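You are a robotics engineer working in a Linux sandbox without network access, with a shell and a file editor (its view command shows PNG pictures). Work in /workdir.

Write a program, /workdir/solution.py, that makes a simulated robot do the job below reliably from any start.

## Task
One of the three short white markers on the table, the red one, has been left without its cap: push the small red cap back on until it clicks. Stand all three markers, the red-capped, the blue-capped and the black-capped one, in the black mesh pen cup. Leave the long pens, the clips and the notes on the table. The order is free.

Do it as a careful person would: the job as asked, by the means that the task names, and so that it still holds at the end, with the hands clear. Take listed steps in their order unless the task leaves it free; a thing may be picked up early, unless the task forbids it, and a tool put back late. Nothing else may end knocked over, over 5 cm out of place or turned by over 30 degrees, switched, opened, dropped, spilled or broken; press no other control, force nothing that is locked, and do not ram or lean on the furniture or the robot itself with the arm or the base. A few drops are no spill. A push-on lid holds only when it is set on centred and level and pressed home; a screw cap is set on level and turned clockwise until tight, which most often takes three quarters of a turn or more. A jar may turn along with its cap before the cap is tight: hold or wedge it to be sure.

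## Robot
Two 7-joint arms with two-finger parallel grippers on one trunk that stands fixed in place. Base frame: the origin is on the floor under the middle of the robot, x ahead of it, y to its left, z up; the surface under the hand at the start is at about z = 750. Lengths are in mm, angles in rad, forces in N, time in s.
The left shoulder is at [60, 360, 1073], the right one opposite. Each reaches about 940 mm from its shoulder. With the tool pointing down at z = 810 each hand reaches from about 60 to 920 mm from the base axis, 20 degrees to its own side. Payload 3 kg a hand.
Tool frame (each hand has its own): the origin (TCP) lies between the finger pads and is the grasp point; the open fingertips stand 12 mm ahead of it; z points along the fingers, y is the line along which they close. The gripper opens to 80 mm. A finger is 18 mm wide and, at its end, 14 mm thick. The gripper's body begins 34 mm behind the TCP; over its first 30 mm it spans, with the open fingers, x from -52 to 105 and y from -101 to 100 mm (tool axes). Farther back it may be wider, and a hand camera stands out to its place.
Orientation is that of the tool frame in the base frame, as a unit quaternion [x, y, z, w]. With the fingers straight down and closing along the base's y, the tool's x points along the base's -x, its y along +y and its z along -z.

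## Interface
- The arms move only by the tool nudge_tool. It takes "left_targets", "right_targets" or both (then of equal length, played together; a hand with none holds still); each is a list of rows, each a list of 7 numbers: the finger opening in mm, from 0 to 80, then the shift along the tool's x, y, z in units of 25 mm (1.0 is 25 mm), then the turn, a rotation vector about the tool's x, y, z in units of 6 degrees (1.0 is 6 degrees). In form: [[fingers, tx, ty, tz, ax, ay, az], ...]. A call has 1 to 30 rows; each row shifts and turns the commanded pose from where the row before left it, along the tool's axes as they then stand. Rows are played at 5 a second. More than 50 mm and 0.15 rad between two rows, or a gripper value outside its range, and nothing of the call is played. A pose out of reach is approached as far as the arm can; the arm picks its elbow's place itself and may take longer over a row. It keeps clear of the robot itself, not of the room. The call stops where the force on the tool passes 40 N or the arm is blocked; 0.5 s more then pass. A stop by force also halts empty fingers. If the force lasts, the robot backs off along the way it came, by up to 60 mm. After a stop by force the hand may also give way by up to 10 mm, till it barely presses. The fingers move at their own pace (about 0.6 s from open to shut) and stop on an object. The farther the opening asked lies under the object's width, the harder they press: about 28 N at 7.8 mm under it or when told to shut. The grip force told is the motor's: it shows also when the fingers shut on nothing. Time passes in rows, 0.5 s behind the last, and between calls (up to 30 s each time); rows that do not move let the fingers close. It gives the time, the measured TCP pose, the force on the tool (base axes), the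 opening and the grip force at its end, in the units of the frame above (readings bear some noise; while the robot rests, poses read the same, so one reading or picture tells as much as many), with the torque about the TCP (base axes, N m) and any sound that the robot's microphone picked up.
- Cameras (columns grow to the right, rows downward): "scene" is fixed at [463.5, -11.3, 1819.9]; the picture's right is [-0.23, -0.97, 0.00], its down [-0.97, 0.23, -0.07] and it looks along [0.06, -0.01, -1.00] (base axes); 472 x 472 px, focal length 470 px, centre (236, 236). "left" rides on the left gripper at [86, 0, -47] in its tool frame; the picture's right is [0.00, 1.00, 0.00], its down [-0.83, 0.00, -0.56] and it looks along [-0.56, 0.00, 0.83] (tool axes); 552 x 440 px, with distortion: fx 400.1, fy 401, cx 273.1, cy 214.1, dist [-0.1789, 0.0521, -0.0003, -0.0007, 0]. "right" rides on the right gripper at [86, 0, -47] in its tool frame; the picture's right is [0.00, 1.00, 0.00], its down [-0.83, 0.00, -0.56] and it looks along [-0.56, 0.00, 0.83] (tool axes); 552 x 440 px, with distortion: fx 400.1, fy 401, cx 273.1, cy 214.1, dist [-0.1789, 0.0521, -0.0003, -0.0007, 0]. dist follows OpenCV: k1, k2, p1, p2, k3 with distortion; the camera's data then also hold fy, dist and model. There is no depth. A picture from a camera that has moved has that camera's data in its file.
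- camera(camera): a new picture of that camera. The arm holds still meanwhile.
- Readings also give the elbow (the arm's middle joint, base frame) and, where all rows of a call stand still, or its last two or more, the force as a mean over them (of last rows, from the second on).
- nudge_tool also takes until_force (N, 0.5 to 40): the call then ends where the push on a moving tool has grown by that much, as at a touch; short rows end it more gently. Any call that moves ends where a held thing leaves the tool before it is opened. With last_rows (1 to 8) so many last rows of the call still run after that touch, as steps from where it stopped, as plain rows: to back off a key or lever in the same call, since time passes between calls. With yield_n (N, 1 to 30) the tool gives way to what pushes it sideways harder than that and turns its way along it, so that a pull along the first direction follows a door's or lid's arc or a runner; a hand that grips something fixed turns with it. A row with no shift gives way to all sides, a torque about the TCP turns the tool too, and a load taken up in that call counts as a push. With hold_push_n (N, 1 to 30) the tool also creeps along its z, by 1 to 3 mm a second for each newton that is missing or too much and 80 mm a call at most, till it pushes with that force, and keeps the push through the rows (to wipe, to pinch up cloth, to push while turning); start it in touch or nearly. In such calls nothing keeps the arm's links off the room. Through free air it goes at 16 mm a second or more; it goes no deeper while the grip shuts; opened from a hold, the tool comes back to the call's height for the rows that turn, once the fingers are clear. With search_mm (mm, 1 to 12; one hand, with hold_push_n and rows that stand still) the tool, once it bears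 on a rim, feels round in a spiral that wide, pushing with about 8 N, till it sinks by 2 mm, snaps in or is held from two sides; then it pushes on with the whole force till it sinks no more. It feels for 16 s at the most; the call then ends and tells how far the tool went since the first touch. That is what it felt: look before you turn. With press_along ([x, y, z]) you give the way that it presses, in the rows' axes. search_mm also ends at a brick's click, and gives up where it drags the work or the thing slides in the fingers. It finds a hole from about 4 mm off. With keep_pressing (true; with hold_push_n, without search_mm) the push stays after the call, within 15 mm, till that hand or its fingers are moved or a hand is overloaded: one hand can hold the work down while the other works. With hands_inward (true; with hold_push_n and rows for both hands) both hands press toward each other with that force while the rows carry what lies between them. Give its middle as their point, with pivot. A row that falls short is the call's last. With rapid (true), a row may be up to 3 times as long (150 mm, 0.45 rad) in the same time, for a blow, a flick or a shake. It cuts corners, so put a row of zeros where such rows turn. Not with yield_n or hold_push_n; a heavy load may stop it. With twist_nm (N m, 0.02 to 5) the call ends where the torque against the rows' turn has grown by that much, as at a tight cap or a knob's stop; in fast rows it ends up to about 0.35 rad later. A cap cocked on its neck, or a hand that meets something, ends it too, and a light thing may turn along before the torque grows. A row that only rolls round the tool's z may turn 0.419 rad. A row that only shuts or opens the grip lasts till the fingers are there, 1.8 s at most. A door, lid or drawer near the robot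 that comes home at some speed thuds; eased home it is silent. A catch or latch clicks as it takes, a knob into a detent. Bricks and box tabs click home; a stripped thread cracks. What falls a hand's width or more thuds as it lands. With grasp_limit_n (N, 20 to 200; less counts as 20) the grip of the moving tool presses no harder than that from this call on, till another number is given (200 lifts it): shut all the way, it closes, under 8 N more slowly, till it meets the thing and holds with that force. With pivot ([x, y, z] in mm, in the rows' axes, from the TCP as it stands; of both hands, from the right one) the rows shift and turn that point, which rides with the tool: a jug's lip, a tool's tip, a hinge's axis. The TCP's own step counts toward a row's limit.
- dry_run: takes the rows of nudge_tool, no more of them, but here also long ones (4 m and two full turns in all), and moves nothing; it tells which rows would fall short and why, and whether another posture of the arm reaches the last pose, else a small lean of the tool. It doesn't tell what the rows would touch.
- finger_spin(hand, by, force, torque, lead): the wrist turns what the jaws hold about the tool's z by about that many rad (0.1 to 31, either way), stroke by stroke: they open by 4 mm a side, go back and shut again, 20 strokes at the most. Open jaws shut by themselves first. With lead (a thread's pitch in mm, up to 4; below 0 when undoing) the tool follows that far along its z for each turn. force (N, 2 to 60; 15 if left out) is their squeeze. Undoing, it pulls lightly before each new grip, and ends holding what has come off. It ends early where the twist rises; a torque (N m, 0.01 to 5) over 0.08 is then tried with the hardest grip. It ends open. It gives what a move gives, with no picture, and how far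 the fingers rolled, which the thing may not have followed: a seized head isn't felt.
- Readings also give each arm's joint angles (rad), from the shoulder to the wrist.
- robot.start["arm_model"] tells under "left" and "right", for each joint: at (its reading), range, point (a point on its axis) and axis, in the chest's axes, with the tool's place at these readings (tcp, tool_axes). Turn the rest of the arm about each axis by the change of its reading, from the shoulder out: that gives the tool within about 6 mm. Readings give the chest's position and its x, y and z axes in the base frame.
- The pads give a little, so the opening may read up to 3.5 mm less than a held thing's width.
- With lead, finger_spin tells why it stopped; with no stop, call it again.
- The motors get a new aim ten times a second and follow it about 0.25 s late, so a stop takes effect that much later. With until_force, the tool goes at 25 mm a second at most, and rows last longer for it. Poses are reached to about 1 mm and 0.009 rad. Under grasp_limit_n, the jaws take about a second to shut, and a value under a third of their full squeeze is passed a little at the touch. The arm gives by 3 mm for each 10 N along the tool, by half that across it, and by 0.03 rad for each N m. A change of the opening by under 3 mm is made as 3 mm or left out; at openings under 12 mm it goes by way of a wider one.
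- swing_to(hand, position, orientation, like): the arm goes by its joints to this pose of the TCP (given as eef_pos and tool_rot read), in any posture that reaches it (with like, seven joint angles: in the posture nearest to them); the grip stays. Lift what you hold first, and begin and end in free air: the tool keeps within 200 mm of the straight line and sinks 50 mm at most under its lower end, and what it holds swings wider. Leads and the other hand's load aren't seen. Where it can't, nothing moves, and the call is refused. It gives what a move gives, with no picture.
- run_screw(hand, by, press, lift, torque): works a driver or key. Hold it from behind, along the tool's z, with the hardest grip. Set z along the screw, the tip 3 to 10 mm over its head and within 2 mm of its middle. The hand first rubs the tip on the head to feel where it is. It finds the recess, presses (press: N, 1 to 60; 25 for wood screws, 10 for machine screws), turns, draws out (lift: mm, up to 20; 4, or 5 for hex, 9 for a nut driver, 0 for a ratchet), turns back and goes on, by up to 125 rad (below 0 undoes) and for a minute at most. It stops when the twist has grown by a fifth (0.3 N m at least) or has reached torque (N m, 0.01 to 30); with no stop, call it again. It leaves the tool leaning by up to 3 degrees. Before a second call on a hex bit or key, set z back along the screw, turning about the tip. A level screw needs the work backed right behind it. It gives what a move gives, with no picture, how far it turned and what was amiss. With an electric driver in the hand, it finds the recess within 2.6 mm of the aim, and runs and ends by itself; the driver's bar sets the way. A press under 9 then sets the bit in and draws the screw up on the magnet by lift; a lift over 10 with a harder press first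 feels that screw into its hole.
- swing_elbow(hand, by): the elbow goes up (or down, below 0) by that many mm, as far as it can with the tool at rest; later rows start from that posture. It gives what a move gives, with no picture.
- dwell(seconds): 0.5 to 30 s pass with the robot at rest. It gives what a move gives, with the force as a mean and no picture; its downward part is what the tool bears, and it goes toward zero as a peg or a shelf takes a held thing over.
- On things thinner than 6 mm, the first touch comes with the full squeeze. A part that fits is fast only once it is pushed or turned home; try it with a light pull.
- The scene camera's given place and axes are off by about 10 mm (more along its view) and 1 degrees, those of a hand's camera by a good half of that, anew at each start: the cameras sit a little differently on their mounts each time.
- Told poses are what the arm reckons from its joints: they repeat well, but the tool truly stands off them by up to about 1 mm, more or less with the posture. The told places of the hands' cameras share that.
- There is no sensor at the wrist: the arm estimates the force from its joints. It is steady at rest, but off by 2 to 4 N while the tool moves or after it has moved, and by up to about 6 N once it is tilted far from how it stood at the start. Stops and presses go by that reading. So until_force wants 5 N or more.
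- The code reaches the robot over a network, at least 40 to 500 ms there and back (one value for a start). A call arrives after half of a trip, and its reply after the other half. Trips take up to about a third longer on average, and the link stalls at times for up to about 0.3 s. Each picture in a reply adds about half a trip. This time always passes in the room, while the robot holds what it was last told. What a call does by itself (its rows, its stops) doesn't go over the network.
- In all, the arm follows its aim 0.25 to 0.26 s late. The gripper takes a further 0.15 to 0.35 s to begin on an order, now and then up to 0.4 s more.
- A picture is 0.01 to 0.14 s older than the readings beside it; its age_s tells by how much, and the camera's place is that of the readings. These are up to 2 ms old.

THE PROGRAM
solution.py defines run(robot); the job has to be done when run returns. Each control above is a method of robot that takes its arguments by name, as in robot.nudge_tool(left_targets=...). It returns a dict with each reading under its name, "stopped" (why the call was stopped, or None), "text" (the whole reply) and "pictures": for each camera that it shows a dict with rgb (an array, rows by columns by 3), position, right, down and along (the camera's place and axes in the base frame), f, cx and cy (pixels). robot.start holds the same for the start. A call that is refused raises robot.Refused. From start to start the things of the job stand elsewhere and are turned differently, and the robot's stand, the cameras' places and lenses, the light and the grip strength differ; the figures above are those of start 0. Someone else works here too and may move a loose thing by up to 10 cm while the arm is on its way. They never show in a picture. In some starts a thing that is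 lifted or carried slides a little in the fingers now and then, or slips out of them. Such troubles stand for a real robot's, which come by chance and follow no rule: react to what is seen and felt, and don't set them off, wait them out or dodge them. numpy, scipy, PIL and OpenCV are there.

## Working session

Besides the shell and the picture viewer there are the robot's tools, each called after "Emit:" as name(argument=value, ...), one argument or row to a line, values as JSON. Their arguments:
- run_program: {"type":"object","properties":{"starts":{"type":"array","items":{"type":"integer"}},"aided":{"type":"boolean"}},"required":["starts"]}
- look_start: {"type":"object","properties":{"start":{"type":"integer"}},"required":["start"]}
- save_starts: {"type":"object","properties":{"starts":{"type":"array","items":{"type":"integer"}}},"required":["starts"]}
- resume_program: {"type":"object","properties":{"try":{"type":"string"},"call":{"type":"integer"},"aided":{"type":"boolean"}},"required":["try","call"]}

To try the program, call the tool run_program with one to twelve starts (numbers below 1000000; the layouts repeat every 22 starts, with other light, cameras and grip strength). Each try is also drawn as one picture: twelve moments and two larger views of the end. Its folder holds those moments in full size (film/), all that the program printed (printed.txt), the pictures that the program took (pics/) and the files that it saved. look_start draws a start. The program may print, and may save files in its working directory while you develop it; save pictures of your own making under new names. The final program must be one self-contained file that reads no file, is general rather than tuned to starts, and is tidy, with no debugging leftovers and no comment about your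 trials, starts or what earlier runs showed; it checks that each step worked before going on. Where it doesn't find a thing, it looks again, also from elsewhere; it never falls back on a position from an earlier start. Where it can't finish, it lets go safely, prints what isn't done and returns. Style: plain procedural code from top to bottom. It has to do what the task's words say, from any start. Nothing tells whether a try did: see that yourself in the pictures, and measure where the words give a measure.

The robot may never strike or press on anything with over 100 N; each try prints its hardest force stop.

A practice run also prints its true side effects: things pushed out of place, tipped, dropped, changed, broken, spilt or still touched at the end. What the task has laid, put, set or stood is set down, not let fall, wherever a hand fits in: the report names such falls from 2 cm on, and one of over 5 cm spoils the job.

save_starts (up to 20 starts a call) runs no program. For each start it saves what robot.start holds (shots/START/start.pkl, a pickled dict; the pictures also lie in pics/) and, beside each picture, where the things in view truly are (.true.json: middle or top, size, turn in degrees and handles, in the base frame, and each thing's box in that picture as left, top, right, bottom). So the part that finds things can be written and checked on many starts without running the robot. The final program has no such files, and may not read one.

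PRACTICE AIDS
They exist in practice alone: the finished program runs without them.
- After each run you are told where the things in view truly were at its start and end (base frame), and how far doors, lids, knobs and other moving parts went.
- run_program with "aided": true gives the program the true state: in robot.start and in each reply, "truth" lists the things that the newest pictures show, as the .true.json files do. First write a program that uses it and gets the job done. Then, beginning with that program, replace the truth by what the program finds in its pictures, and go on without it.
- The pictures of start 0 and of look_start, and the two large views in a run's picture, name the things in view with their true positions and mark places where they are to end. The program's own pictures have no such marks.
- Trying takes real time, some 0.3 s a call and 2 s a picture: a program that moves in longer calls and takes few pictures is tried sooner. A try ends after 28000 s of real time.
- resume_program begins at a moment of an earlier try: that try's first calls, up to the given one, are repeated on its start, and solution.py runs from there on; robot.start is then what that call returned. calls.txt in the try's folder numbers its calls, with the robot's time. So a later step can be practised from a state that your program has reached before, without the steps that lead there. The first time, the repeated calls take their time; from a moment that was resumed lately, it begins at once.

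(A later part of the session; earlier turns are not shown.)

Emit:
run_program(
  starts=[220,46,55,25],
  aided=true,
)

```text
start 220: the program ran to its end; ended at 380 s after 155 calls; force stops 0; side effects: none; picture: runs/026_start220/film.png
truly, at the start (base frame, mm): red marker middle [809.0, -156.0, 755.0], turned 15.0 degrees; pen cup middle [752.0, 140.0, 799.0], turned -77.0 degrees; blue marker middle [469.0, -135.0, 755.0], turned 0.0 degrees; black marker middle [543.0, 129.0, 755.0], turned -30.0 degrees; marker cap middle [563.0, 163.0, 755.0], turned -30.0 degrees; black pen button middle [572.0, -272.0, 756.0], slid to -0.0 (shut 0.0, open 7.0); memo note middle [607.0, -257.0, 750.0], its own corners [[588.0, -307.0, 750.0], [657.0, -276.0, 750.0], [627.0, -207.0, 750.0], [557.0, -237.0, 750.0]], 100% lying open; gel pen middle [638.0, -242.0, 755.0], turned 113.0 degrees; marker cap middle [510.0, -31.0, 763.0], turned -90.0 degrees; pen cap middle [629.0, -171.0, 757.0], turned -95.0 degrees; medium pink clip jaw middle [654.0, -215.0, 756.0], turned to -0.0 degrees (shut 0.0, open 36.0); memo note middle [596.0, -155.0, 750.0], its own corners [[628.0, -198.0, 750.0], [639.0, -123.0, 750.0], [564.0, -111.0, 750.0], [552.0, -186.0, 750.0]], 100% lying open; black pen button middle [684.0, -187.0, 767.0], slid to -0.0 (shut 0.0, open 7.0); medium binder clip middle [653.0, -216.0, 753.0], turned 58.0 degrees; memo note middle [643.0, -184.0, 751.0], its own corners [[678.0, -143.0, 751.0], [603.0, -148.0, 750.0], [608.0, -224.0, 754.0], [683.0, -219.0, 750.0]], 100% lying open; upper medium pink clip handle middle [666.0, -196.0, 754.0], turned to -0.0 degrees (shut 0.0, open 163.0)
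truly, at the end (base frame, mm): red marker middle [737.0, 137.0, 797.0], turned 132.0 degrees; pen cup middle [751.0, 142.0, 799.0], turned -79.0 degrees; blue marker middle [746.0, 159.0, 797.0], turned 145.0 degrees; black marker middle [737.0, 150.0, 798.0], turned 171.0 degrees; black pen button middle [572.0, -272.0, 756.0], slid to -0.0 (shut 0.0, open 7.0); memo note middle [607.0, -257.0, 750.0], its own corners [[588.0, -307.0, 750.0], [657.0, -276.0, 750.0], [627.0, -207.0, 750.0], [557.0, -237.0, 750.0]], 100% lying open; gel pen middle [638.0, -242.0, 755.0], turned 113.0 degrees; storage box middle [728.0, -439.0, 798.0], turned -87.0 degrees; storage box lid middle [737.0, -584.0, 827.0], turned to 182.3 degrees (shut 0.0, open 182.0); medium pink clip jaw middle [654.0, -215.0, 756.0], turned to -0.0 degrees (shut 0.0, open 36.0); medium binder clip middle [653.0, -216.0, 753.0], turned 58.0 degrees; memo note middle [696.0, -270.0, 750.0], its own corners [[735.0, -234.0, 750.0], [659.0, -231.0, 750.0], [657.0, -307.0, 750.0], [733.0, -310.0, 750.0]], 100% lying open; memo note middle [596.0, -155.0, 750.0], its own corners [[628.0, -198.0, 750.0], [639.0, -123.0, 750.0], [564.0, -111.0, 750.0], [552.0, -186.0, 750.0]], 100% lying open; pen cap middle [629.0, -171.0, 757.0], turned -95.0 degrees; memo note middle [643.0, -184.0, 751.0], its own corners [[678.0, -143.0, 751.0], [603.0, -148.0, 750.0], [608.0, -224.0, 754.0], [683.0, -219.0, 750.0]], 100% lying open; upper medium pink clip handle middle [666.0, -196.0, 754.0], turned to -0.0 degrees (shut 0.0, open 163.0)
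truly, parts that move: black pen button slides from 0 (shut) to 7 (open) mm: -0 at the start, -0 to -0 on the way, -0 at the end; medium pink clip jaw turns from 0 (shut) to 36 (open) degrees: -0 at the start, -0 to -0 on the way, -0 at the end; upper medium pink clip handle turns from 0 (shut) to 163 (open) degrees: -0 at the start, -0 to -0 on the way, -0 at the end; storage box lid turns from 0 (shut) to 182 (open) degrees: 182.3 at the start, 182.3 to 182.3 on the way, 182.3 at the end; black pen refill slides from 0 (shut) to 7 (open) mm: -0 at the start, -0 to -0 on the way, -0 at the end; clear pen refill slides from 0 (shut) to 7 (open) mm: -0 at the start, -0 to -0 on the way, -0 at the end; clear pen button slides from 0 (shut) to 7 (open) mm: -0 at the start, -0 to -0 on the way, -0 at the end; medium green clip jaw turns from 0 (shut) to 36 (open) degrees: -0 at the start, -0 to -0 on the way, -0 at the end
The red marker is capped, and all three markers stand in the cup.

start 46: the program ran to its end; ended at 901 s after 350 calls; force stops 0; side effects: none; picture: runs/026_start46/film.png
truly, at the start (base frame, mm): red marker middle [759.0, -156.0, 755.0], turned 15.0 degrees; pen cup middle [748.0, 170.0, 799.0], turned -173.0 degrees; blue marker middle [419.0, -135.0, 755.0], turned 0.0 degrees; black marker middle [493.0, 129.0, 755.0], turned -30.0 degrees; black pen button middle [634.0, -183.0, 768.0], slid to -0.0 (shut 0.0, open 7.0); pen cap middle [580.0, -163.0, 756.0], turned 83.0 degrees; gel pen middle [593.0, -124.0, 761.0], turned -148.0 degrees; medium pink clip jaw middle [604.0, -215.0, 756.0], turned to -0.0 degrees (shut 0.0, open 36.0); gel pen middle [588.0, -242.0, 755.0], turned 113.0 degrees; upper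 medium pink clip handle middle [616.0, -195.0, 754.0], turned to -0.0 degrees (shut 0.0, open 163.0); medium binder clip middle [603.0, -215.0, 753.0], turned 58.0 degrees; memo note middle [593.0, -183.0, 751.0], its own corners [[628.0, -142.0, 751.0], [552.0, -147.0, 751.0], [559.0, -223.0, 756.0], [634.0, -218.0, 750.0]], 100% lying open; black pen refill middle [635.0, -181.0, 755.0], slid to -0.0 (shut 0.0, open 7.0); lower medium pink clip handle middle [616.0, -196.0, 752.0], turned to -0.0 degrees (shut 0.0, open 163.0); memo note middle [546.0, -155.0, 750.0], its own corners [[577.0, -198.0, 750.0], [589.0, -123.0, 750.0], [514.0, -111.0, 750.0], [502.0, -186.0, 750.0]], 100% lying open; upper small pink clip handle middle [565.0, -117.0, 754.0], turned to -0.0 degrees (shut 0.0, open 165.0)
truly, at the end (base frame, mm): red marker middle [951.0, 101.0, 755.0], turned 41.0 degrees; pen cup middle [747.0, 173.0, 799.0], turned -174.0 degrees; blue marker middle [740.0, 186.0, 796.0], turned 132.0 degrees; black marker middle [732.0, 177.0, 798.0], turned -156.0 degrees; black pen button middle [521.0, -272.0, 756.0], slid to -0.0 (shut 0.0, open 7.0); memo note middle [557.0, -257.0, 750.0], its own corners [[538.0, -307.0, 750.0], [607.0, -276.0, 750.0], [577.0, -207.0, 750.0], [507.0, -237.0, 750.0]], 100% lying open; storage box middle [678.0, -439.0, 798.0], turned -87.0 degrees; gel pen middle [588.0, -242.0, 755.0], turned 113.0 degrees; storage box lid middle [687.0, -584.0, 827.0], turned to 182.3 degrees (shut 0.0, open 182.0); medium pink clip jaw middle [604.0, -215.0, 756.0], turned to -0.0 degrees (shut 0.0, open 36.0); medium binder clip middle [603.0, -215.0, 753.0], turned 58.0 degrees; memo note middle [646.0, -270.0, 750.0], its own corners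 [[685.0, -234.0, 750.0], [609.0, -231.0, 750.0], [607.0, -307.0, 750.0], [683.0, -310.0, 750.0]], 100% lying open; memo note middle [546.0, -154.0, 750.0], its own corners [[578.0, -198.0, 750.0], [589.0, -123.0, 750.0], [514.0, -111.0, 750.0], [502.0, -186.0, 750.0]], 100% lying open; pen cap middle [580.0, -166.0, 757.0], turned 83.0 degrees; memo note middle [593.0, -182.0, 751.0], its own corners [[628.0, -142.0, 751.0], [553.0, -147.0, 751.0], [558.0, -222.0, 756.0], [634.0, -218.0, 750.0]], 100% lying open; large green clip jaw middle [672.0, -260.0, 758.0], turned to -0.0 degrees (shut 0.0, open 36.0)
truly, parts that move: black pen button slides from 0 (shut) to 7 (open) mm: -0 at the start, -0 to -0 on the way, -0 at the end; medium pink clip jaw turns from 0 (shut) to 36 (open) degrees: -0 at the start, -0 to -0 on the way, -0 at the end; upper medium pink clip handle turns from 0 (shut) to 163 (open) degrees: -0 at the start, -0 to -0 on the way, -0 at the end; black pen refill slides from 0 (shut) to 7 (open) mm: -0 at the start, -0 to -0 on the way, -0 at the end; lower medium pink clip handle turns from 0 (shut) to 163 (open) degrees: -0 at the start, -0 to -0 on the way, -0 at the end; upper small pink clip handle turns from 0 (shut) to 165 (open) degrees: -0 at the start, -0 to -0 on the way, -0 at the end; storage box lid turns from 0 (shut) to 182 (open) degrees: 182.3 at the start, 182.3 to 182.3 on the way, 182.3 at the end; clear pen refill slides from 0 (shut) to 7 (open) mm: -0 at the start, -0 to -0 on the way, -0 at the end
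Starting over: stopped in row 13 (left hand): the held thing left the tool; the commanded pose is now the measured one
Starting over: the fingers found no table
Starting over: the fingers found no table
Starting over: the fingers found no table
Starting over: the fingers found no table
Starting over: the fingers found no table
Starting over: the fingers found no table
Starting over: the fingers found no table
Starting over: the fingers found no table
Starting over: no hand can get at it
Starting over: the fingers found no table
Starting over: the fingers found no table
Not done: these markers are not capped and in the cup: red

start 55: the program ran to its end; ended at 357 s after 156 calls; force stops 0; side effects: none; picture: runs/026_start55/film.png
truly, at the start (base frame, mm): red marker middle [809.0, -106.0, 755.0], turned 15.0 degrees; pen cup middle [902.0, 219.0, 799.0], turned -52.0 degrees; blue marker middle [469.0, -85.0, 755.0], turned 0.0 degrees; black marker middle [543.0, 179.0, 755.0], turned -30.0 degrees; black pen button middle [571.0, -222.0, 756.0], slid to -0.0 (shut 0.0, open 7.0); gel pen middle [638.0, -192.0, 755.0], turned 113.0 degrees; memo note middle [607.0, -207.0, 750.0], its own corners [[588.0, -257.0, 750.0], [657.0, -226.0, 750.0], [627.0, -157.0, 750.0], [557.0, -187.0, 750.0]], 100% lying open; black pen button middle [681.0, -138.0, 767.0], slid to -0.0 (shut 0.0, open 7.0); medium pink clip jaw middle [654.0, -165.0, 756.0], turned to -0.0 degrees (shut 0.0, open 36.0); pen cap middle [629.0, -123.0, 757.0], turned -94.0 degrees; medium binder clip middle [653.0, -165.0, 753.0], turned 58.0 degrees; marker cap middle [563.0, 213.0, 755.0], turned -30.0 degrees; upper medium pink clip handle middle [666.0,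 -145.0, 754.0], turned to -0.0 degrees (shut 0.0, open 163.0); memo note middle [643.0, -131.0, 751.0], its own corners [[679.0, -90.0, 751.0], [603.0, -95.0, 751.0], [608.0, -170.0, 756.0], [683.0, -166.0, 750.0]], 100% lying open; lower medium pink clip handle middle [665.0, -145.0, 752.0], turned to -0.0 degrees (shut 0.0, open 163.0); memo note middle [596.0, -104.0, 750.0], its own corners [[628.0, -147.0, 750.0], [639.0, -72.0, 750.0], [564.0, -61.0, 750.0], [553.0, -136.0, 750.0]], 100% lying open
truly, at the end (base frame, mm): red marker middle [886.0, 210.0, 797.0], turned 143.0 degrees; pen cup middle [901.0, 218.0, 799.0], turned -52.0 degrees; blue marker middle [892.0, 231.0, 796.0], turned 156.0 degrees; black marker middle [903.0, 218.0, 787.0], turned -161.0 degrees; black pen button middle [571.0, -222.0, 756.0], slid to -0.0 (shut 0.0, open 7.0); storage box lid middle [737.0, -534.0, 827.0], turned to 182.3 degrees (shut 0.0, open 182.0); memo note middle [607.0, -207.0, 750.0], its own corners [[588.0, -257.0, 750.0], [657.0, -226.0, 750.0], [627.0, -157.0, 750.0], [557.0, -187.0, 750.0]], 100% lying open; storage box middle [728.0, -389.0, 798.0], turned -87.0 degrees; gel pen middle [638.0, -192.0, 755.0], turned 113.0 degrees; phone middle [590.0, -732.0, 754.0], turned 84.0 degrees; memo note middle [696.0, -220.0, 750.0], its own corners [[735.0, -184.0, 750.0], [659.0, -181.0, 750.0], [657.0, -257.0, 750.0], [733.0, -260.0, 750.0]], 100% lying open; medium pink clip jaw middle [654.0, -165.0, 756.0], turned to -0.0 degrees (shut 0.0, open 36.0); medium binder clip middle [653.0, -165.0, 753.0], turned 58.0 degrees
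truly, parts that move: black pen button slides from 0 (shut) to 7 (open) mm: -0 at the start, -0 to -0 on the way, -0 at the end; medium pink clip jaw turns from 0 (shut) to 36 (open) degrees: -0 at the start, -0 to -0 on the way, -0 at the end; upper medium pink clip handle turns from 0 (shut) to 163 (open) degrees: -0 at the start, -0 to -0 on the way, -0 at the end; lower medium pink clip handle turns from 0 (shut) to 163 (open) degrees: -0 at the start, -0 to -0 on the way, -0 at the end; black pen refill slides from 0 (shut) to 7 (open) mm: -0 at the start, -0 to -0 on the way, -0 at the end; storage box lid turns from 0 (shut) to 182 (open) degrees: 182.3 at the start, 182.3 to 182.3 on the way, 182.3 at the end; clear pen button slides from 0 (shut) to 7 (open) mm: -0 at the start, -0 to -0 on the way, -0 at the end; clear pen refill slides from 0 (shut) to 7 (open) mm: -0 at the start, -0 to -0 on the way, -0 at the end
The red marker is capped, and all three markers stand in the cup.

start 25: the program ran to its end; ended at 479 s after 191 calls; force stops 0; side effects: none; picture: runs/026_start25/film.png
truly, at the start (base frame, mm): red marker middle [759.0, -206.0, 755.0], turned 15.0 degrees; pen cup middle [681.0, 186.0, 799.0], turned -91.0 degrees; blue marker middle [419.0, -185.0, 755.0], turned 0.0 degrees; black marker middle [493.0, 79.0, 755.0], turned -30.0 degrees; pen cap middle [579.0, -221.0, 757.0], turned -93.0 degrees; memo note middle [546.0, -204.0, 750.0], its own corners [[578.0, -248.0, 750.0], [589.0, -173.0, 750.0], [514.0, -161.0, 750.0], [503.0, -236.0, 750.0]], 100% lying open; black pen button middle [521.0, -322.0, 756.0], slid to -0.0 (shut 0.0, open 7.0); gel pen middle [593.0, -174.0, 760.0], turned -148.0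 degrees; small pink clip jaw middle [554.0, -154.0, 755.0], turned to -0.0 degrees (shut 0.0, open 36.0); upper small pink clip handle middle [565.0, -167.0, 754.0], turned to -0.0 degrees (shut 0.0, open 165.0); black pen button middle [634.0, -233.0, 767.0], slid to -0.0 (shut 0.0, open 7.0); gel pen middle [588.0, -292.0, 755.0], turned 113.0 degrees; medium pink clip jaw middle [604.0, -265.0, 756.0], turned to -0.0 degrees (shut 0.0, open 36.0); marker cap middle [513.0, 113.0, 755.0], turned -30.0 degrees; lower small pink clip handle middle [565.0, -167.0, 752.0], turned to -0.0 degrees (shut 0.0, open 165.0); small binder clip middle [554.0, -154.0, 753.0], turned -50.0 degrees
truly, at the end (base frame, mm): red marker middle [664.0, 181.0, 798.0], turned 155.0 degrees; pen cup middle [680.0, 189.0, 799.0], turned -93.0 degrees; blue marker middle [671.0, 202.0, 796.0], turned 132.0 degrees; black marker middle [661.0, 191.0, 798.0], turned 45.0 degrees; black pen button middle [521.0, -322.0, 756.0], slid to -0.0 (shut 0.0, open 7.0); memo note middle [557.0, -307.0, 750.0], its own corners [[538.0, -357.0, 750.0], [607.0, -326.0, 750.0], [577.0, -257.0, 750.0], [507.0, -287.0, 750.0]], 100% lying open; gel pen middle [588.0, -292.0, 755.0], turned 113.0 degrees; medium pink clip jaw middle [604.0, -265.0, 756.0], turned to -0.0 degrees (shut 0.0, open 36.0); storage box middle [678.0, -489.0, 798.0], turned -87.0 degrees; medium binder clip middle [603.0, -265.0, 753.0], turned 58.0 degrees; pen cap middle [579.0, -221.0, 757.0], turned -93.0 degrees; memo note middle [546.0, -204.0, 750.0], its own corners [[578.0, -248.0, 750.0], [589.0, -173.0, 750.0], [514.0, -161.0, 750.0], [503.0, -236.0, 750.0]], 100% lying open; memo note middle [646.0, -320.0, 750.0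], its own corners [[685.0, -284.0, 750.0], [609.0, -281.0, 750.0], [607.0, -357.0, 750.0], [683.0, -360.0, 750.0]], 100% lying open; memo note middle [593.0, -232.0, 751.0], its own corners [[629.0, -192.0, 751.0], [553.0, -196.0, 750.0], [558.0, -271.0, 756.0], [633.0, -267.0, 750.0]], 100% lying open; upper medium pink clip handle middle [616.0, -246.0, 754.0], turned to -0.0 degrees (shut 0.0, open 163.0); lower medium pink clip handle middle [615.0, -246.0, 752.0], turned to -0.0 degrees (shut 0.0, open 163.0)
truly, parts that move: black pen button slides from 0 (shut) to 7 (open) mm: -0 at the start, -0 to -0 on the way, -0 at the end; small pink clip jaw turns from 0 (shut) to 36 (open) degrees: -0 at the start, -0 to -0 on the way, -0 at the end; upper small pink clip handle turns from 0 (shut) to 165 (open) degrees: -0 at the start, -0 to -0 on the way, -0 at the end; medium pink clip jaw turns from 0 (shut) to 36 (open) degrees: -0 at the start, -0 to -0 on the way, -0 at the end; lower small pink clip handle turns from 0 (shut) to 165 (open) degrees: -0 at the start, -0 to -0 on the way, -0 at the end; upper medium pink clip handle turns from 0 (shut) to 163 (open) degrees: -0 at the start, -0 to -0 on the way, -0 at the end; black pen refill slides from 0 (shut) to 7 (open) mm: -0 at the start, -0 to -0 on the way, -0 at the end; clear pen refill slides from 0 (shut) to 7 (open) mm: -0 at the start, -0 to -0 on the way, -0 at the end
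Starting over: the marker has turned too far in the fingers
The red marker is capped, and all three markers stand in the cup.
```

```bash
cd /workdir && for r in 220 46 55 25; do echo == $r; grep -E "injected|hangs|cup touch|setback" runs/026_start$r/log.txt | cut -c1-90 | uniq | head -16; done; n=$(grep -n "setback stopped" runs/026_start46/log.txt | head -1 | cut -d: -f1); sed -n "$((n-8)),$((n+48))p" runs/026_start46/log.txt | grep -v "park<\|swing\|   cup \|over cup\|rim \|in cup" | cut -c1-235
```

```text
== 220
    hangs [1. 0.] 1.64
    cup touch True [1.  2.1 2.6] True
    hangs [ 0. -1.] 1.61
    cup touch True [ 1.7  1.7 -0. ] True
    hangs [0. 0.] 1.37
    cup touch True [ 1.1 -0.7  0.4] True
== 46
    ### injected turn -4.085620730620576e-14 -20
    hangs [-14.  -1.] 1.6
    cup touch True [ 1. -3.  1.] True
    ### injected turn -1.0658141036401503e-13 24
    hangs [27. -1.] 1.14
    cup touch True [-1.  -2.  -0.8] True
    ### injected turn -7.105427357601002e-15 -30
    !!! setback stopped in row 13 (left hand): the held thing left the tool; the commanded
    !!! setback the fingers found no table
    !!! setback no hand can get at it
    !!! setback the fingers found no table
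== 55
    ### injected turn 5.999999999999943 -20
    hangs [-12.  -1.] 1.64
    cup touch True [ 1.4 -1.6  1.1] True
    ### injected turn 4.000000000000018 14
    hangs [19. -1.] 1.33
    cup touch True [ 1.1 -0.3  0.9] True
    ### injected turn 5.999999999999943 0
    hangs [ 7. -1.] 1.58
    cup touch True [ 0.1 -2.1  1.1] True
== 25
    ### injected turn -4.085620730620576e-14 36
    hangs [37.  1.] 0.93
    !!! setback the marker has turned too far in the fingers
    ### injected turn -4.085620730620576e-14 0
    hangs [1. 1.] 1.52
    cup touch True [-0.8 -0.1 -0.2] True
    ### injected turn -4.085620730620576e-14 20
    hangs [21.  0.] 1.17
    cup touch True [-0.2  1.2  0. ] True
    ### injected turn -4.085620730620576e-14 -14
    hangs [-14.   0.] 1.48
    cup touch True [-0.8  3.5 -0.8] True
    slide -2.25
307.5 feel<hand_over l [468.8  84.5 854. ] e [ 0.5 12.1 12. ] 1.4 F [0.6, 0.6, -0.5] w [(43.8, 0.1), (8.8, 32.1)] q -1.20 -0.68 1.95 2.62 2.85 0.85 -1.10  
309.4 set_fingers<hand_over l [468.7  84.6 853.8] e [-0.1  0.1 -0.2] 0.0 F [0.4, 1.3, -0.4] w [(6.8, 32.7), (8.8, 31.7)] q -1.20 -0.68 1.95 2.62 2.85 0.85 -1.10  
310.6 set_fingers<hand_over r [484.4  14.2 813. ] e [ 0.1  0.1 -0.2] 0.4 F [1.5, -0.8, -0.8] w [(6.8, 32.3), (29.9, 0.1)] q 0.27 0.55 0.29 2.15 1.37 0.74 0.62  
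312.9 hand_over r [ 483.3 -156.   892.3] e [-1.1 -0.2 -0.7] 0.2 F [0.8, 1.3, -1.6] w [(6.8, 32.2), (29.9, 0.1)] q 0.05 0.21 0.13 2.40 1.12 1.03 0.63  
323.2 hover_over_cup<stand_in_cup l [645.1 138.3 972.9] e [-0.   1.  -0.3] 0.4 F [-1.8, -1.5, 0.7] w [(6.8, 32.2), (29.9, 0.0)] q -1.49 -0.99 1.66 2.11 1.55 0.98 -2.65  
326.6 hover_over_cup<stand_in_cup l [733.7 163.8 978. ] e [ 0.4 -0.1  0.7] 0.3 F [0.8, -1.9, -0.5] w [(0.0, 23.5), (29.9, 0.0)] q -1.95 -0.87 1.97 1.66 0.94 1.04 -3.63 thud, thud stopped in row 13 (left hand): the held thing left the t
    !!! setback stopped in row 13 (left hand): the held thing left the tool; the commanded pose is now the measured one
327.4 set_fingers<clear_hands l [733.6 163.7 978.1] e [-0.1 -0.1  0.1] 0.2 F [0.7, -2.1, -0.5] w [(0.0, 23.0), (29.9, 0.0)] q -1.95 -0.87 1.97 1.66 0.95 1.04 -3.64  
328.6 set_fingers<clear_hands l [733.6 163.7 978.1] e [0. 0. 0.] 0.0 F [0.7, -2.3, -0.4] w [(26.0, 0.2), (29.9, 0.1)] q -1.95 -0.87 1.97 1.66 0.95 1.04 -3.64  
329.4 set_fingers<clear_hands r [ 400.2 -429.7  999.9] e [0. 0. 0.] 0.0 F [1.2, -0.9, -0.4] w [(26.0, 0.0), (29.9, 0.1)] q -0.19 -0.53 -0.02 2.79 -0.00 0.88 -0.20  
330.2 set_fingers<clear_hands r [ 400.2 -429.7  999.9] e [0. 0. 0.] 0.0 F [1.2, -0.9, -0.4] w [(26.0, 0.2), (29.9, 0.1)] q -0.19 -0.53 -0.02 2.79 -0.00 0.88 -0.20  
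  shot 29 scene survey [('red', [951, 101, 755], 41.0, 90), ('pen cup', [747, 173, 799], -174.0, 0)]
345.6 hover_over_cup<search_cup l [727.1 184.6 978.9] e [ 0.5 -0.2  1.6] 0.5 F [1.0, -0.5, 0.6] w [(26.0, 0.0), (29.9, 0.1)] q 0.29 0.43 -0.04 1.78 0.02 0.75 -3.16  
  shot 30 left hover_over_cup<search_cup [('red', [951, 101, 755], 41.0, 90), ('pen cup', [747, 173, 799], -174.0, 0), ('blue', [740, 186, 796], 132.0, 29), ('black', [732, 177, 798], -156.0, 24), ('cap', [716, 180, 833], -156.0, 24), 
    === attempt red {'black': 1, 'blue': 1, 'red': 2} {'blue', 'black'}
    scene markers [('red', True, array([986.,  75., 755.]), 132, 0.68), ('red', False, array([ 748., -120.,  755.]), 147, 0.02)]
356.4 view_place<search_marker r [828.2  40.7 885.6] e [-0.1 -1.1  0.6] 0.2 F [0.3, -1.3, 0.8] w [(26.0, 0.1), (29.9, 0.1)] q 0.40 1.09 0.13 1.00 -0.18 0.57 0.07  
  shot 31 right search_marker [('red', [951, 101, 755], 41.0, 90), ('pen cup', [747, 173, 799], -174.0, 0), ('blue', [740, 186, 796], 132.0, 29), ('black', [732, 177, 798], -156.0, 24), ('cap', [926, 131, 755], 41.0, 90), ('cap', [716,
    markers [('red', True, array([984.8,  68.1, 755. ]), np.float64(131.3), 0.4, True)]
368.6 approach<relocate l [871.3 162.6 898.5] e [-0.6 -0.6  2.2] 0.4 F [0.4, 0.7, 1.6] w [(26.0, 0.1), (29.9, 0.0)] q 0.13 0.93 0.14 1.26 -0.11 0.49 -2.85  
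369.9 approach<relocate l [924.3 133.5 884.8] e [-0.1  0.1 -0.2] 0.3 F [1.1, 0.9, -0.2] w [(26.0, 0.0), (29.9, 0.1)] q 0.17 1.29 0.20 0.67 -0.19 0.67 -3.17  
371.2 close_on<relocate l [924.8 133.1 884.5] e [ 0.4 -0.3 -0.3] 0.3 F [0.6, -0.6, -0.2] w [(38.0, 0.0), (29.9, 0.0)] q 0.17 1.30 0.20 0.65 -0.19 0.68 -3.18  
374.0 feel<close_on l [922.7 134.  835.9] e [-1.7  0.6 68.1] 0.0 F [-0.5, -1.7, -0.2] w [(38.0, 0.1), (29.9, 0.0)] q 0.20 1.47 0.19 0.45 -0.17 0.70 -3.20  
378.4 feel<touch_down l [920.6 134.5 821.2] e [-2.1  0.5 -0.7] 0.2 F [-0.1, -0.6, 1.9] w [(38.0, 0.0), (29.9, 0.1)] q 0.22 1.49 0.10 0.45 -0.07 0.68 -3.22  
    !!! setback the fingers found no table
379.3 set_fingers<clear_hands l [920.6 134.5 821.2] e [0. 0. 0.] 0.0 F [-0.2, -0.5, 1.9] w [(38.0, 0.0), (29.9, 0.0)] q 0.22 1.49 0.10 0.45 -0.07 0.68 -3.22  
380.3 set_fingers<clear_hands l [920.6 134.4 821.2] e [ 0.  -0.1  0. ] 0.0 F [-0.3, -0.3, 1.9] w [(38.0, 0.1), (29.9, 0.0)] q 0.22 1.49 0.10 0.45 -0.07 0.68 -3.22  
381.8 set_fingers<clear_hands r [ 399.7 -430.   997.6] e [-0.8  0.3 -0.1] 0.0 F [1.3, -0.6, -0.5] w [(38.0, 0.0), (29.9, 0.0)] q -0.19 -0.54 -0.01 2.80 -0.01 0.87 -0.20  
382.6 set_fingers<clear_hands r [ 399.6 -430.   997.6] e [-0.1  0.   0. ] 0.0 F [1.2, -0.5, -0.4] w [(38.0, 0.0), (29.9, 0.0)] q -0.19 -0.54 -0.01 2.80 -0.01 0.87 -0.20  
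  shot 32 scene survey [('red', [951, 101, 755], 41.0, 90), ('pen cup', [747, 173, 799], -174.0, 0), ('blue', [740, 186, 796], 132.0, 29), ('black', [732, 177, 798], -156.0, 24)]
396.8 hover_over_cup<search_cup l [725.  182.4 978.9] e [-1.6 -2.4  1.6] 0.3 F [-0.2, -0.6, 1.9] w [(38.0, 0.1), (29.9, 0.0)] q 0.46 0.43 -0.22 1.78 0.14 0.75 -3.23  
  shot 33 left hover_over_cup<search_cup [('red', [951, 101, 755], 41.0, 90), ('pen cup', [747, 173, 799], -174.0, 0), ('blue', [740, 186, 796], 132.0, 29), ('black', [732, 177, 798], -156.0, 24), ('cap', [716, 180, 833], -156.0, 24), 
    === attempt red {'black': 1, 'blue': 1, 'red': 3} {'blue', 'black'}
    scene markers [('red', True, array([986.,  75., 755.]), 132, 0.67), ('red', False, array([ 748., -120.,  755.]), 147, 0.01)]
408.3 view_place<search_marker r [828.8  40.1 886.6] e [ 0.5 -1.7  1.6] 0.7 F [1.3, -0.3, 0.8] w [(38.0, 0.2), (29.9, 0.1)] q 0.40 1.09 0.13 1.01 -0.17 0.56 0.08  
  shot 34 right search_marker [('red', [951, 101, 755], 41.0, 90), ('pen cup', [747, 173, 799], -174.0, 0), ('blue', [740, 186, 796], 132.0, 29), ('black', [732, 177, 798], -156.0, 24), ('cap', [926, 131, 755], 41.0, 90), ('cap', [716,
    markers [('red', True, array([984.1,  67.4, 755. ]), np.float64(130.3), 0.38, True)]
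```

```bash
cd /workdir && python3 - <<'E'
import glob,re,numpy as np
E=[];W=[]
for f in sorted(glob.glob('runs/0[12]*/log.txt')):
    if int(f[5:8])<19 or '026_start46' in f: continue
    L=open(f).read().split('\n')
    for i,l in enumerate(L):
        m=re.match(r'[\d.]+ feel<hand_over l \[.*?\] e \[(.*?)\] ([\d.]+)',l)
        if m: E.append(np.linalg.norm([float(x) for x in m.group(1).split()]))
        m=re.match(r'[\d.]+ set_fingers<hand_over l .* w \[\(([\d.]+), ([\d.]+)\), \(([\d.]+), ([\d.]+)\)\]',l)
        if m: W.append([float(x) for x in m.groups()])
W=np.array(W); print(len(E),'arrival error max',np.sort(E)[-5:].round(1)); print('left width',W[:,0].min(),W[:,0].max(),'right',W[:,2].min(),W[:,2].max(),'diff',np.sort(W[:,0]-W[:,2]).round(1)[[0,1,2,-1]], 'force',W[:,1].min(),W[:,1].max())
E
for f in runs/01[5-9]*/log.txt runs/02[0-3]*/log.txt; do grep -B3 -E "setback.*(lost its hold|left the tool;)" $f | grep -E "^[0-9]" | tail -12 | sed -E 's/ e \[.*w \[/ w [/; s/ q [-0-9. ]+/ /' | cut -c1-120 | sed "s|^|$(echo $f | cut -d/ -f2) |"; done | tail -42
```

```text
97 arrival error max [1.3 1.3 1.3 1.4 1.4]
left width 9.0 10.2 right 8.6 9.2 diff [0.  0.2 0.2 1.3] force 19.8 40.2
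015_start66 471.4 close_on<pick_up_cap l [568.6 178.9 794.3] w [(9.9, 33.1), (9.9, 32.8)] q7 0.389  
015_start66 476.0 meet<push_cap_on l [539.  120.9 936. ] w [(0.0, 25.6), (9.9, 33.3)] q7 -0.977 thud stopped in row 19 (left hand): 
015_start77 456.7 close_on<pick_up_cap l [488.  175.6 794.3] w [(9.9, 31.3), (8.9, 32.4)] q7 -0.836  
015_start77 458.7 meet<push_cap_on l [490.9 151.7 906.4] w [(0.0, 24.8), (8.9, 32.0)] q7 -1.381 thud stopped in row 7 (left hand): t
015_start77 535.7 close_on<pick_up_cap l [430.9  21.2 794.4] w [(10.1, 32.1), (8.7, 31.6)] q7 0.497  
015_start77 541.1 meet<push_cap_on l [483.2  39.8 969.9] w [(0.0, 24.7), (8.7, 32.2)] q7 -1.948 thud stopped in row 25 (left hand): 
016_start102 206.9 close_on<relocate l [509.7 -79.6 802. ] w [(9.8, 39.1), (29.6, 0.1)] q7 -0.084  
016_start102 210.1 carry<put_down l [498.4  56.3 801.6] w [(0.0, 29.0), (29.6, 0.1)] q7 1.574  stopped in row 13 (left hand): the hel
016_start88 301.9 close_on<pick_up_cap l [486.  168.6 795.6] w [(9.2, 34.9), (8.9, 35.1)] q7 1.824  
016_start88 306.3 carry<meet l [503.3  82.3 795.1] w [(0.0, 27.3), (8.9, 34.8)] q7 0.562  stopped in row 19 (left hand): the held th
023_start47 280.5 feel<meet l [461.8  98.6 849.8] w [(21.8, 0.1), (9.2, 21.0)] 
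023_start47 281.7 feel<meet l [461.8  98.6 849.8] w [(0.0, 16.7), (9.2, 20.8)] 
023_start47 438.1 close_on<pick_up_cap l [485.5 148.9 795.7] w [(10.0, 20.3), (9.2, 20.8)] 
023_start47 440.2 carry<meet l [489.9 118.8 795.9] w [(0.0, 16.7), (9.2, 21.1)] stopped in row 7 (left hand): the held thing left th
```

```bash
cd /workdir && python3 - <<'E'
import glob,re
out=[]
for f in sorted(glob.glob('runs/0[12]*/log.txt')):
    if int(f[5:8])<12: continue
    L=open(f).read().split('\n'); s=''
    for i,l in enumerate(L):
        if l.strip().startswith('held') and re.search(r"'ahead': (21|15)\.0",l):
            kind='S' if "'ahead': 21" in l else 'L'; res='.'
            for k in L[i+1:i+60]:
                if 'injected' in k: res='i';break
                if 'left the tool' in k or 'lost its hold' in k: res='X';break
                if 'snap' in k or 'set_fingers<put_down' in k: break
            s+=kind+res+' '
    out.append(f"{f.split('/')[1].replace('_start','/')}(l{int(f.split('/')[1].split('start')[1])%22}): {s.strip()}")
print('; '.join(out))
from PIL import Image,ImageDraw
items=[('025_start2203','129_left'),('025_start2203','131_left'),('025_start2203','175_left'),('025_start4407','130_left'),('025_start4407','175_left'),('025_start4407','219_left')]
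o=Image.new('RGB',(3*400,2*319))
for i,(r,n) in enumerate(items):
    im=Image.open(f'runs/{r}/pics/{n}.png').convert('RGB').resize((400,319)); ImageDraw.Draw(im).text((4,4),r+' '+n,fill=(255,255,0)); o.paste(im,(i%3*400,i//3*319))
o.save('tmp/m.png')
E
```

```text
012/11(l11): SX LX L.; 012/14(l14): S.; 012/29(l7): SX L. L.; 012/33(l11): SX L.; 012/36(l14): S.; 012/44(l0): S.; 013/23(l1): SX L.; 013/51(l7): S.; 013/55(l11): S.; 013/58(l14): S.; 015/45(l1): S.; 015/66(l0): SX LX L.; 015/73(l7): S.; 015/77(l11): Si S. LX LX; 015/80(l14): S.; 016/102(l14): SX L.; 016/88(l0): S. LX L.; 017/45(l1): S.; 017/77(l11): S.; 017/95(l7): S.; 017/99(l11): S.; 018/110(l0): S.; 018/121(l11): S.; 019/110(l0): S.; 019/124(l14): S.; 020/24(l2): S.; 020/25(l3): S.; 020/26(l4): S.; 020/27(l5): S.; 020/28(l6): S.; 020/30(l8): S.; 020/31(l9): S.; 020/32(l10): S.; 021/34(l12): S.; 021/35(l13): S.; 021/37(l15): S.; 021/38(l16): S.; 021/39(l17): S.; 021/40(l18): S.; 021/41(l19): S.; 022/35(l13): S.; 022/60(l16): S.; 022/61(l17): S.; 022/62(l18): S.; 023/46(l2): Si Si L.; 023/47(l3): Si S. LX L. L.; 023/48(l4): S.; 023/49(l5): Si L.; 026/220(l0): S.; 026/25(l3): S.; 026/46(l2): S.; 026/55(l11): S.
```

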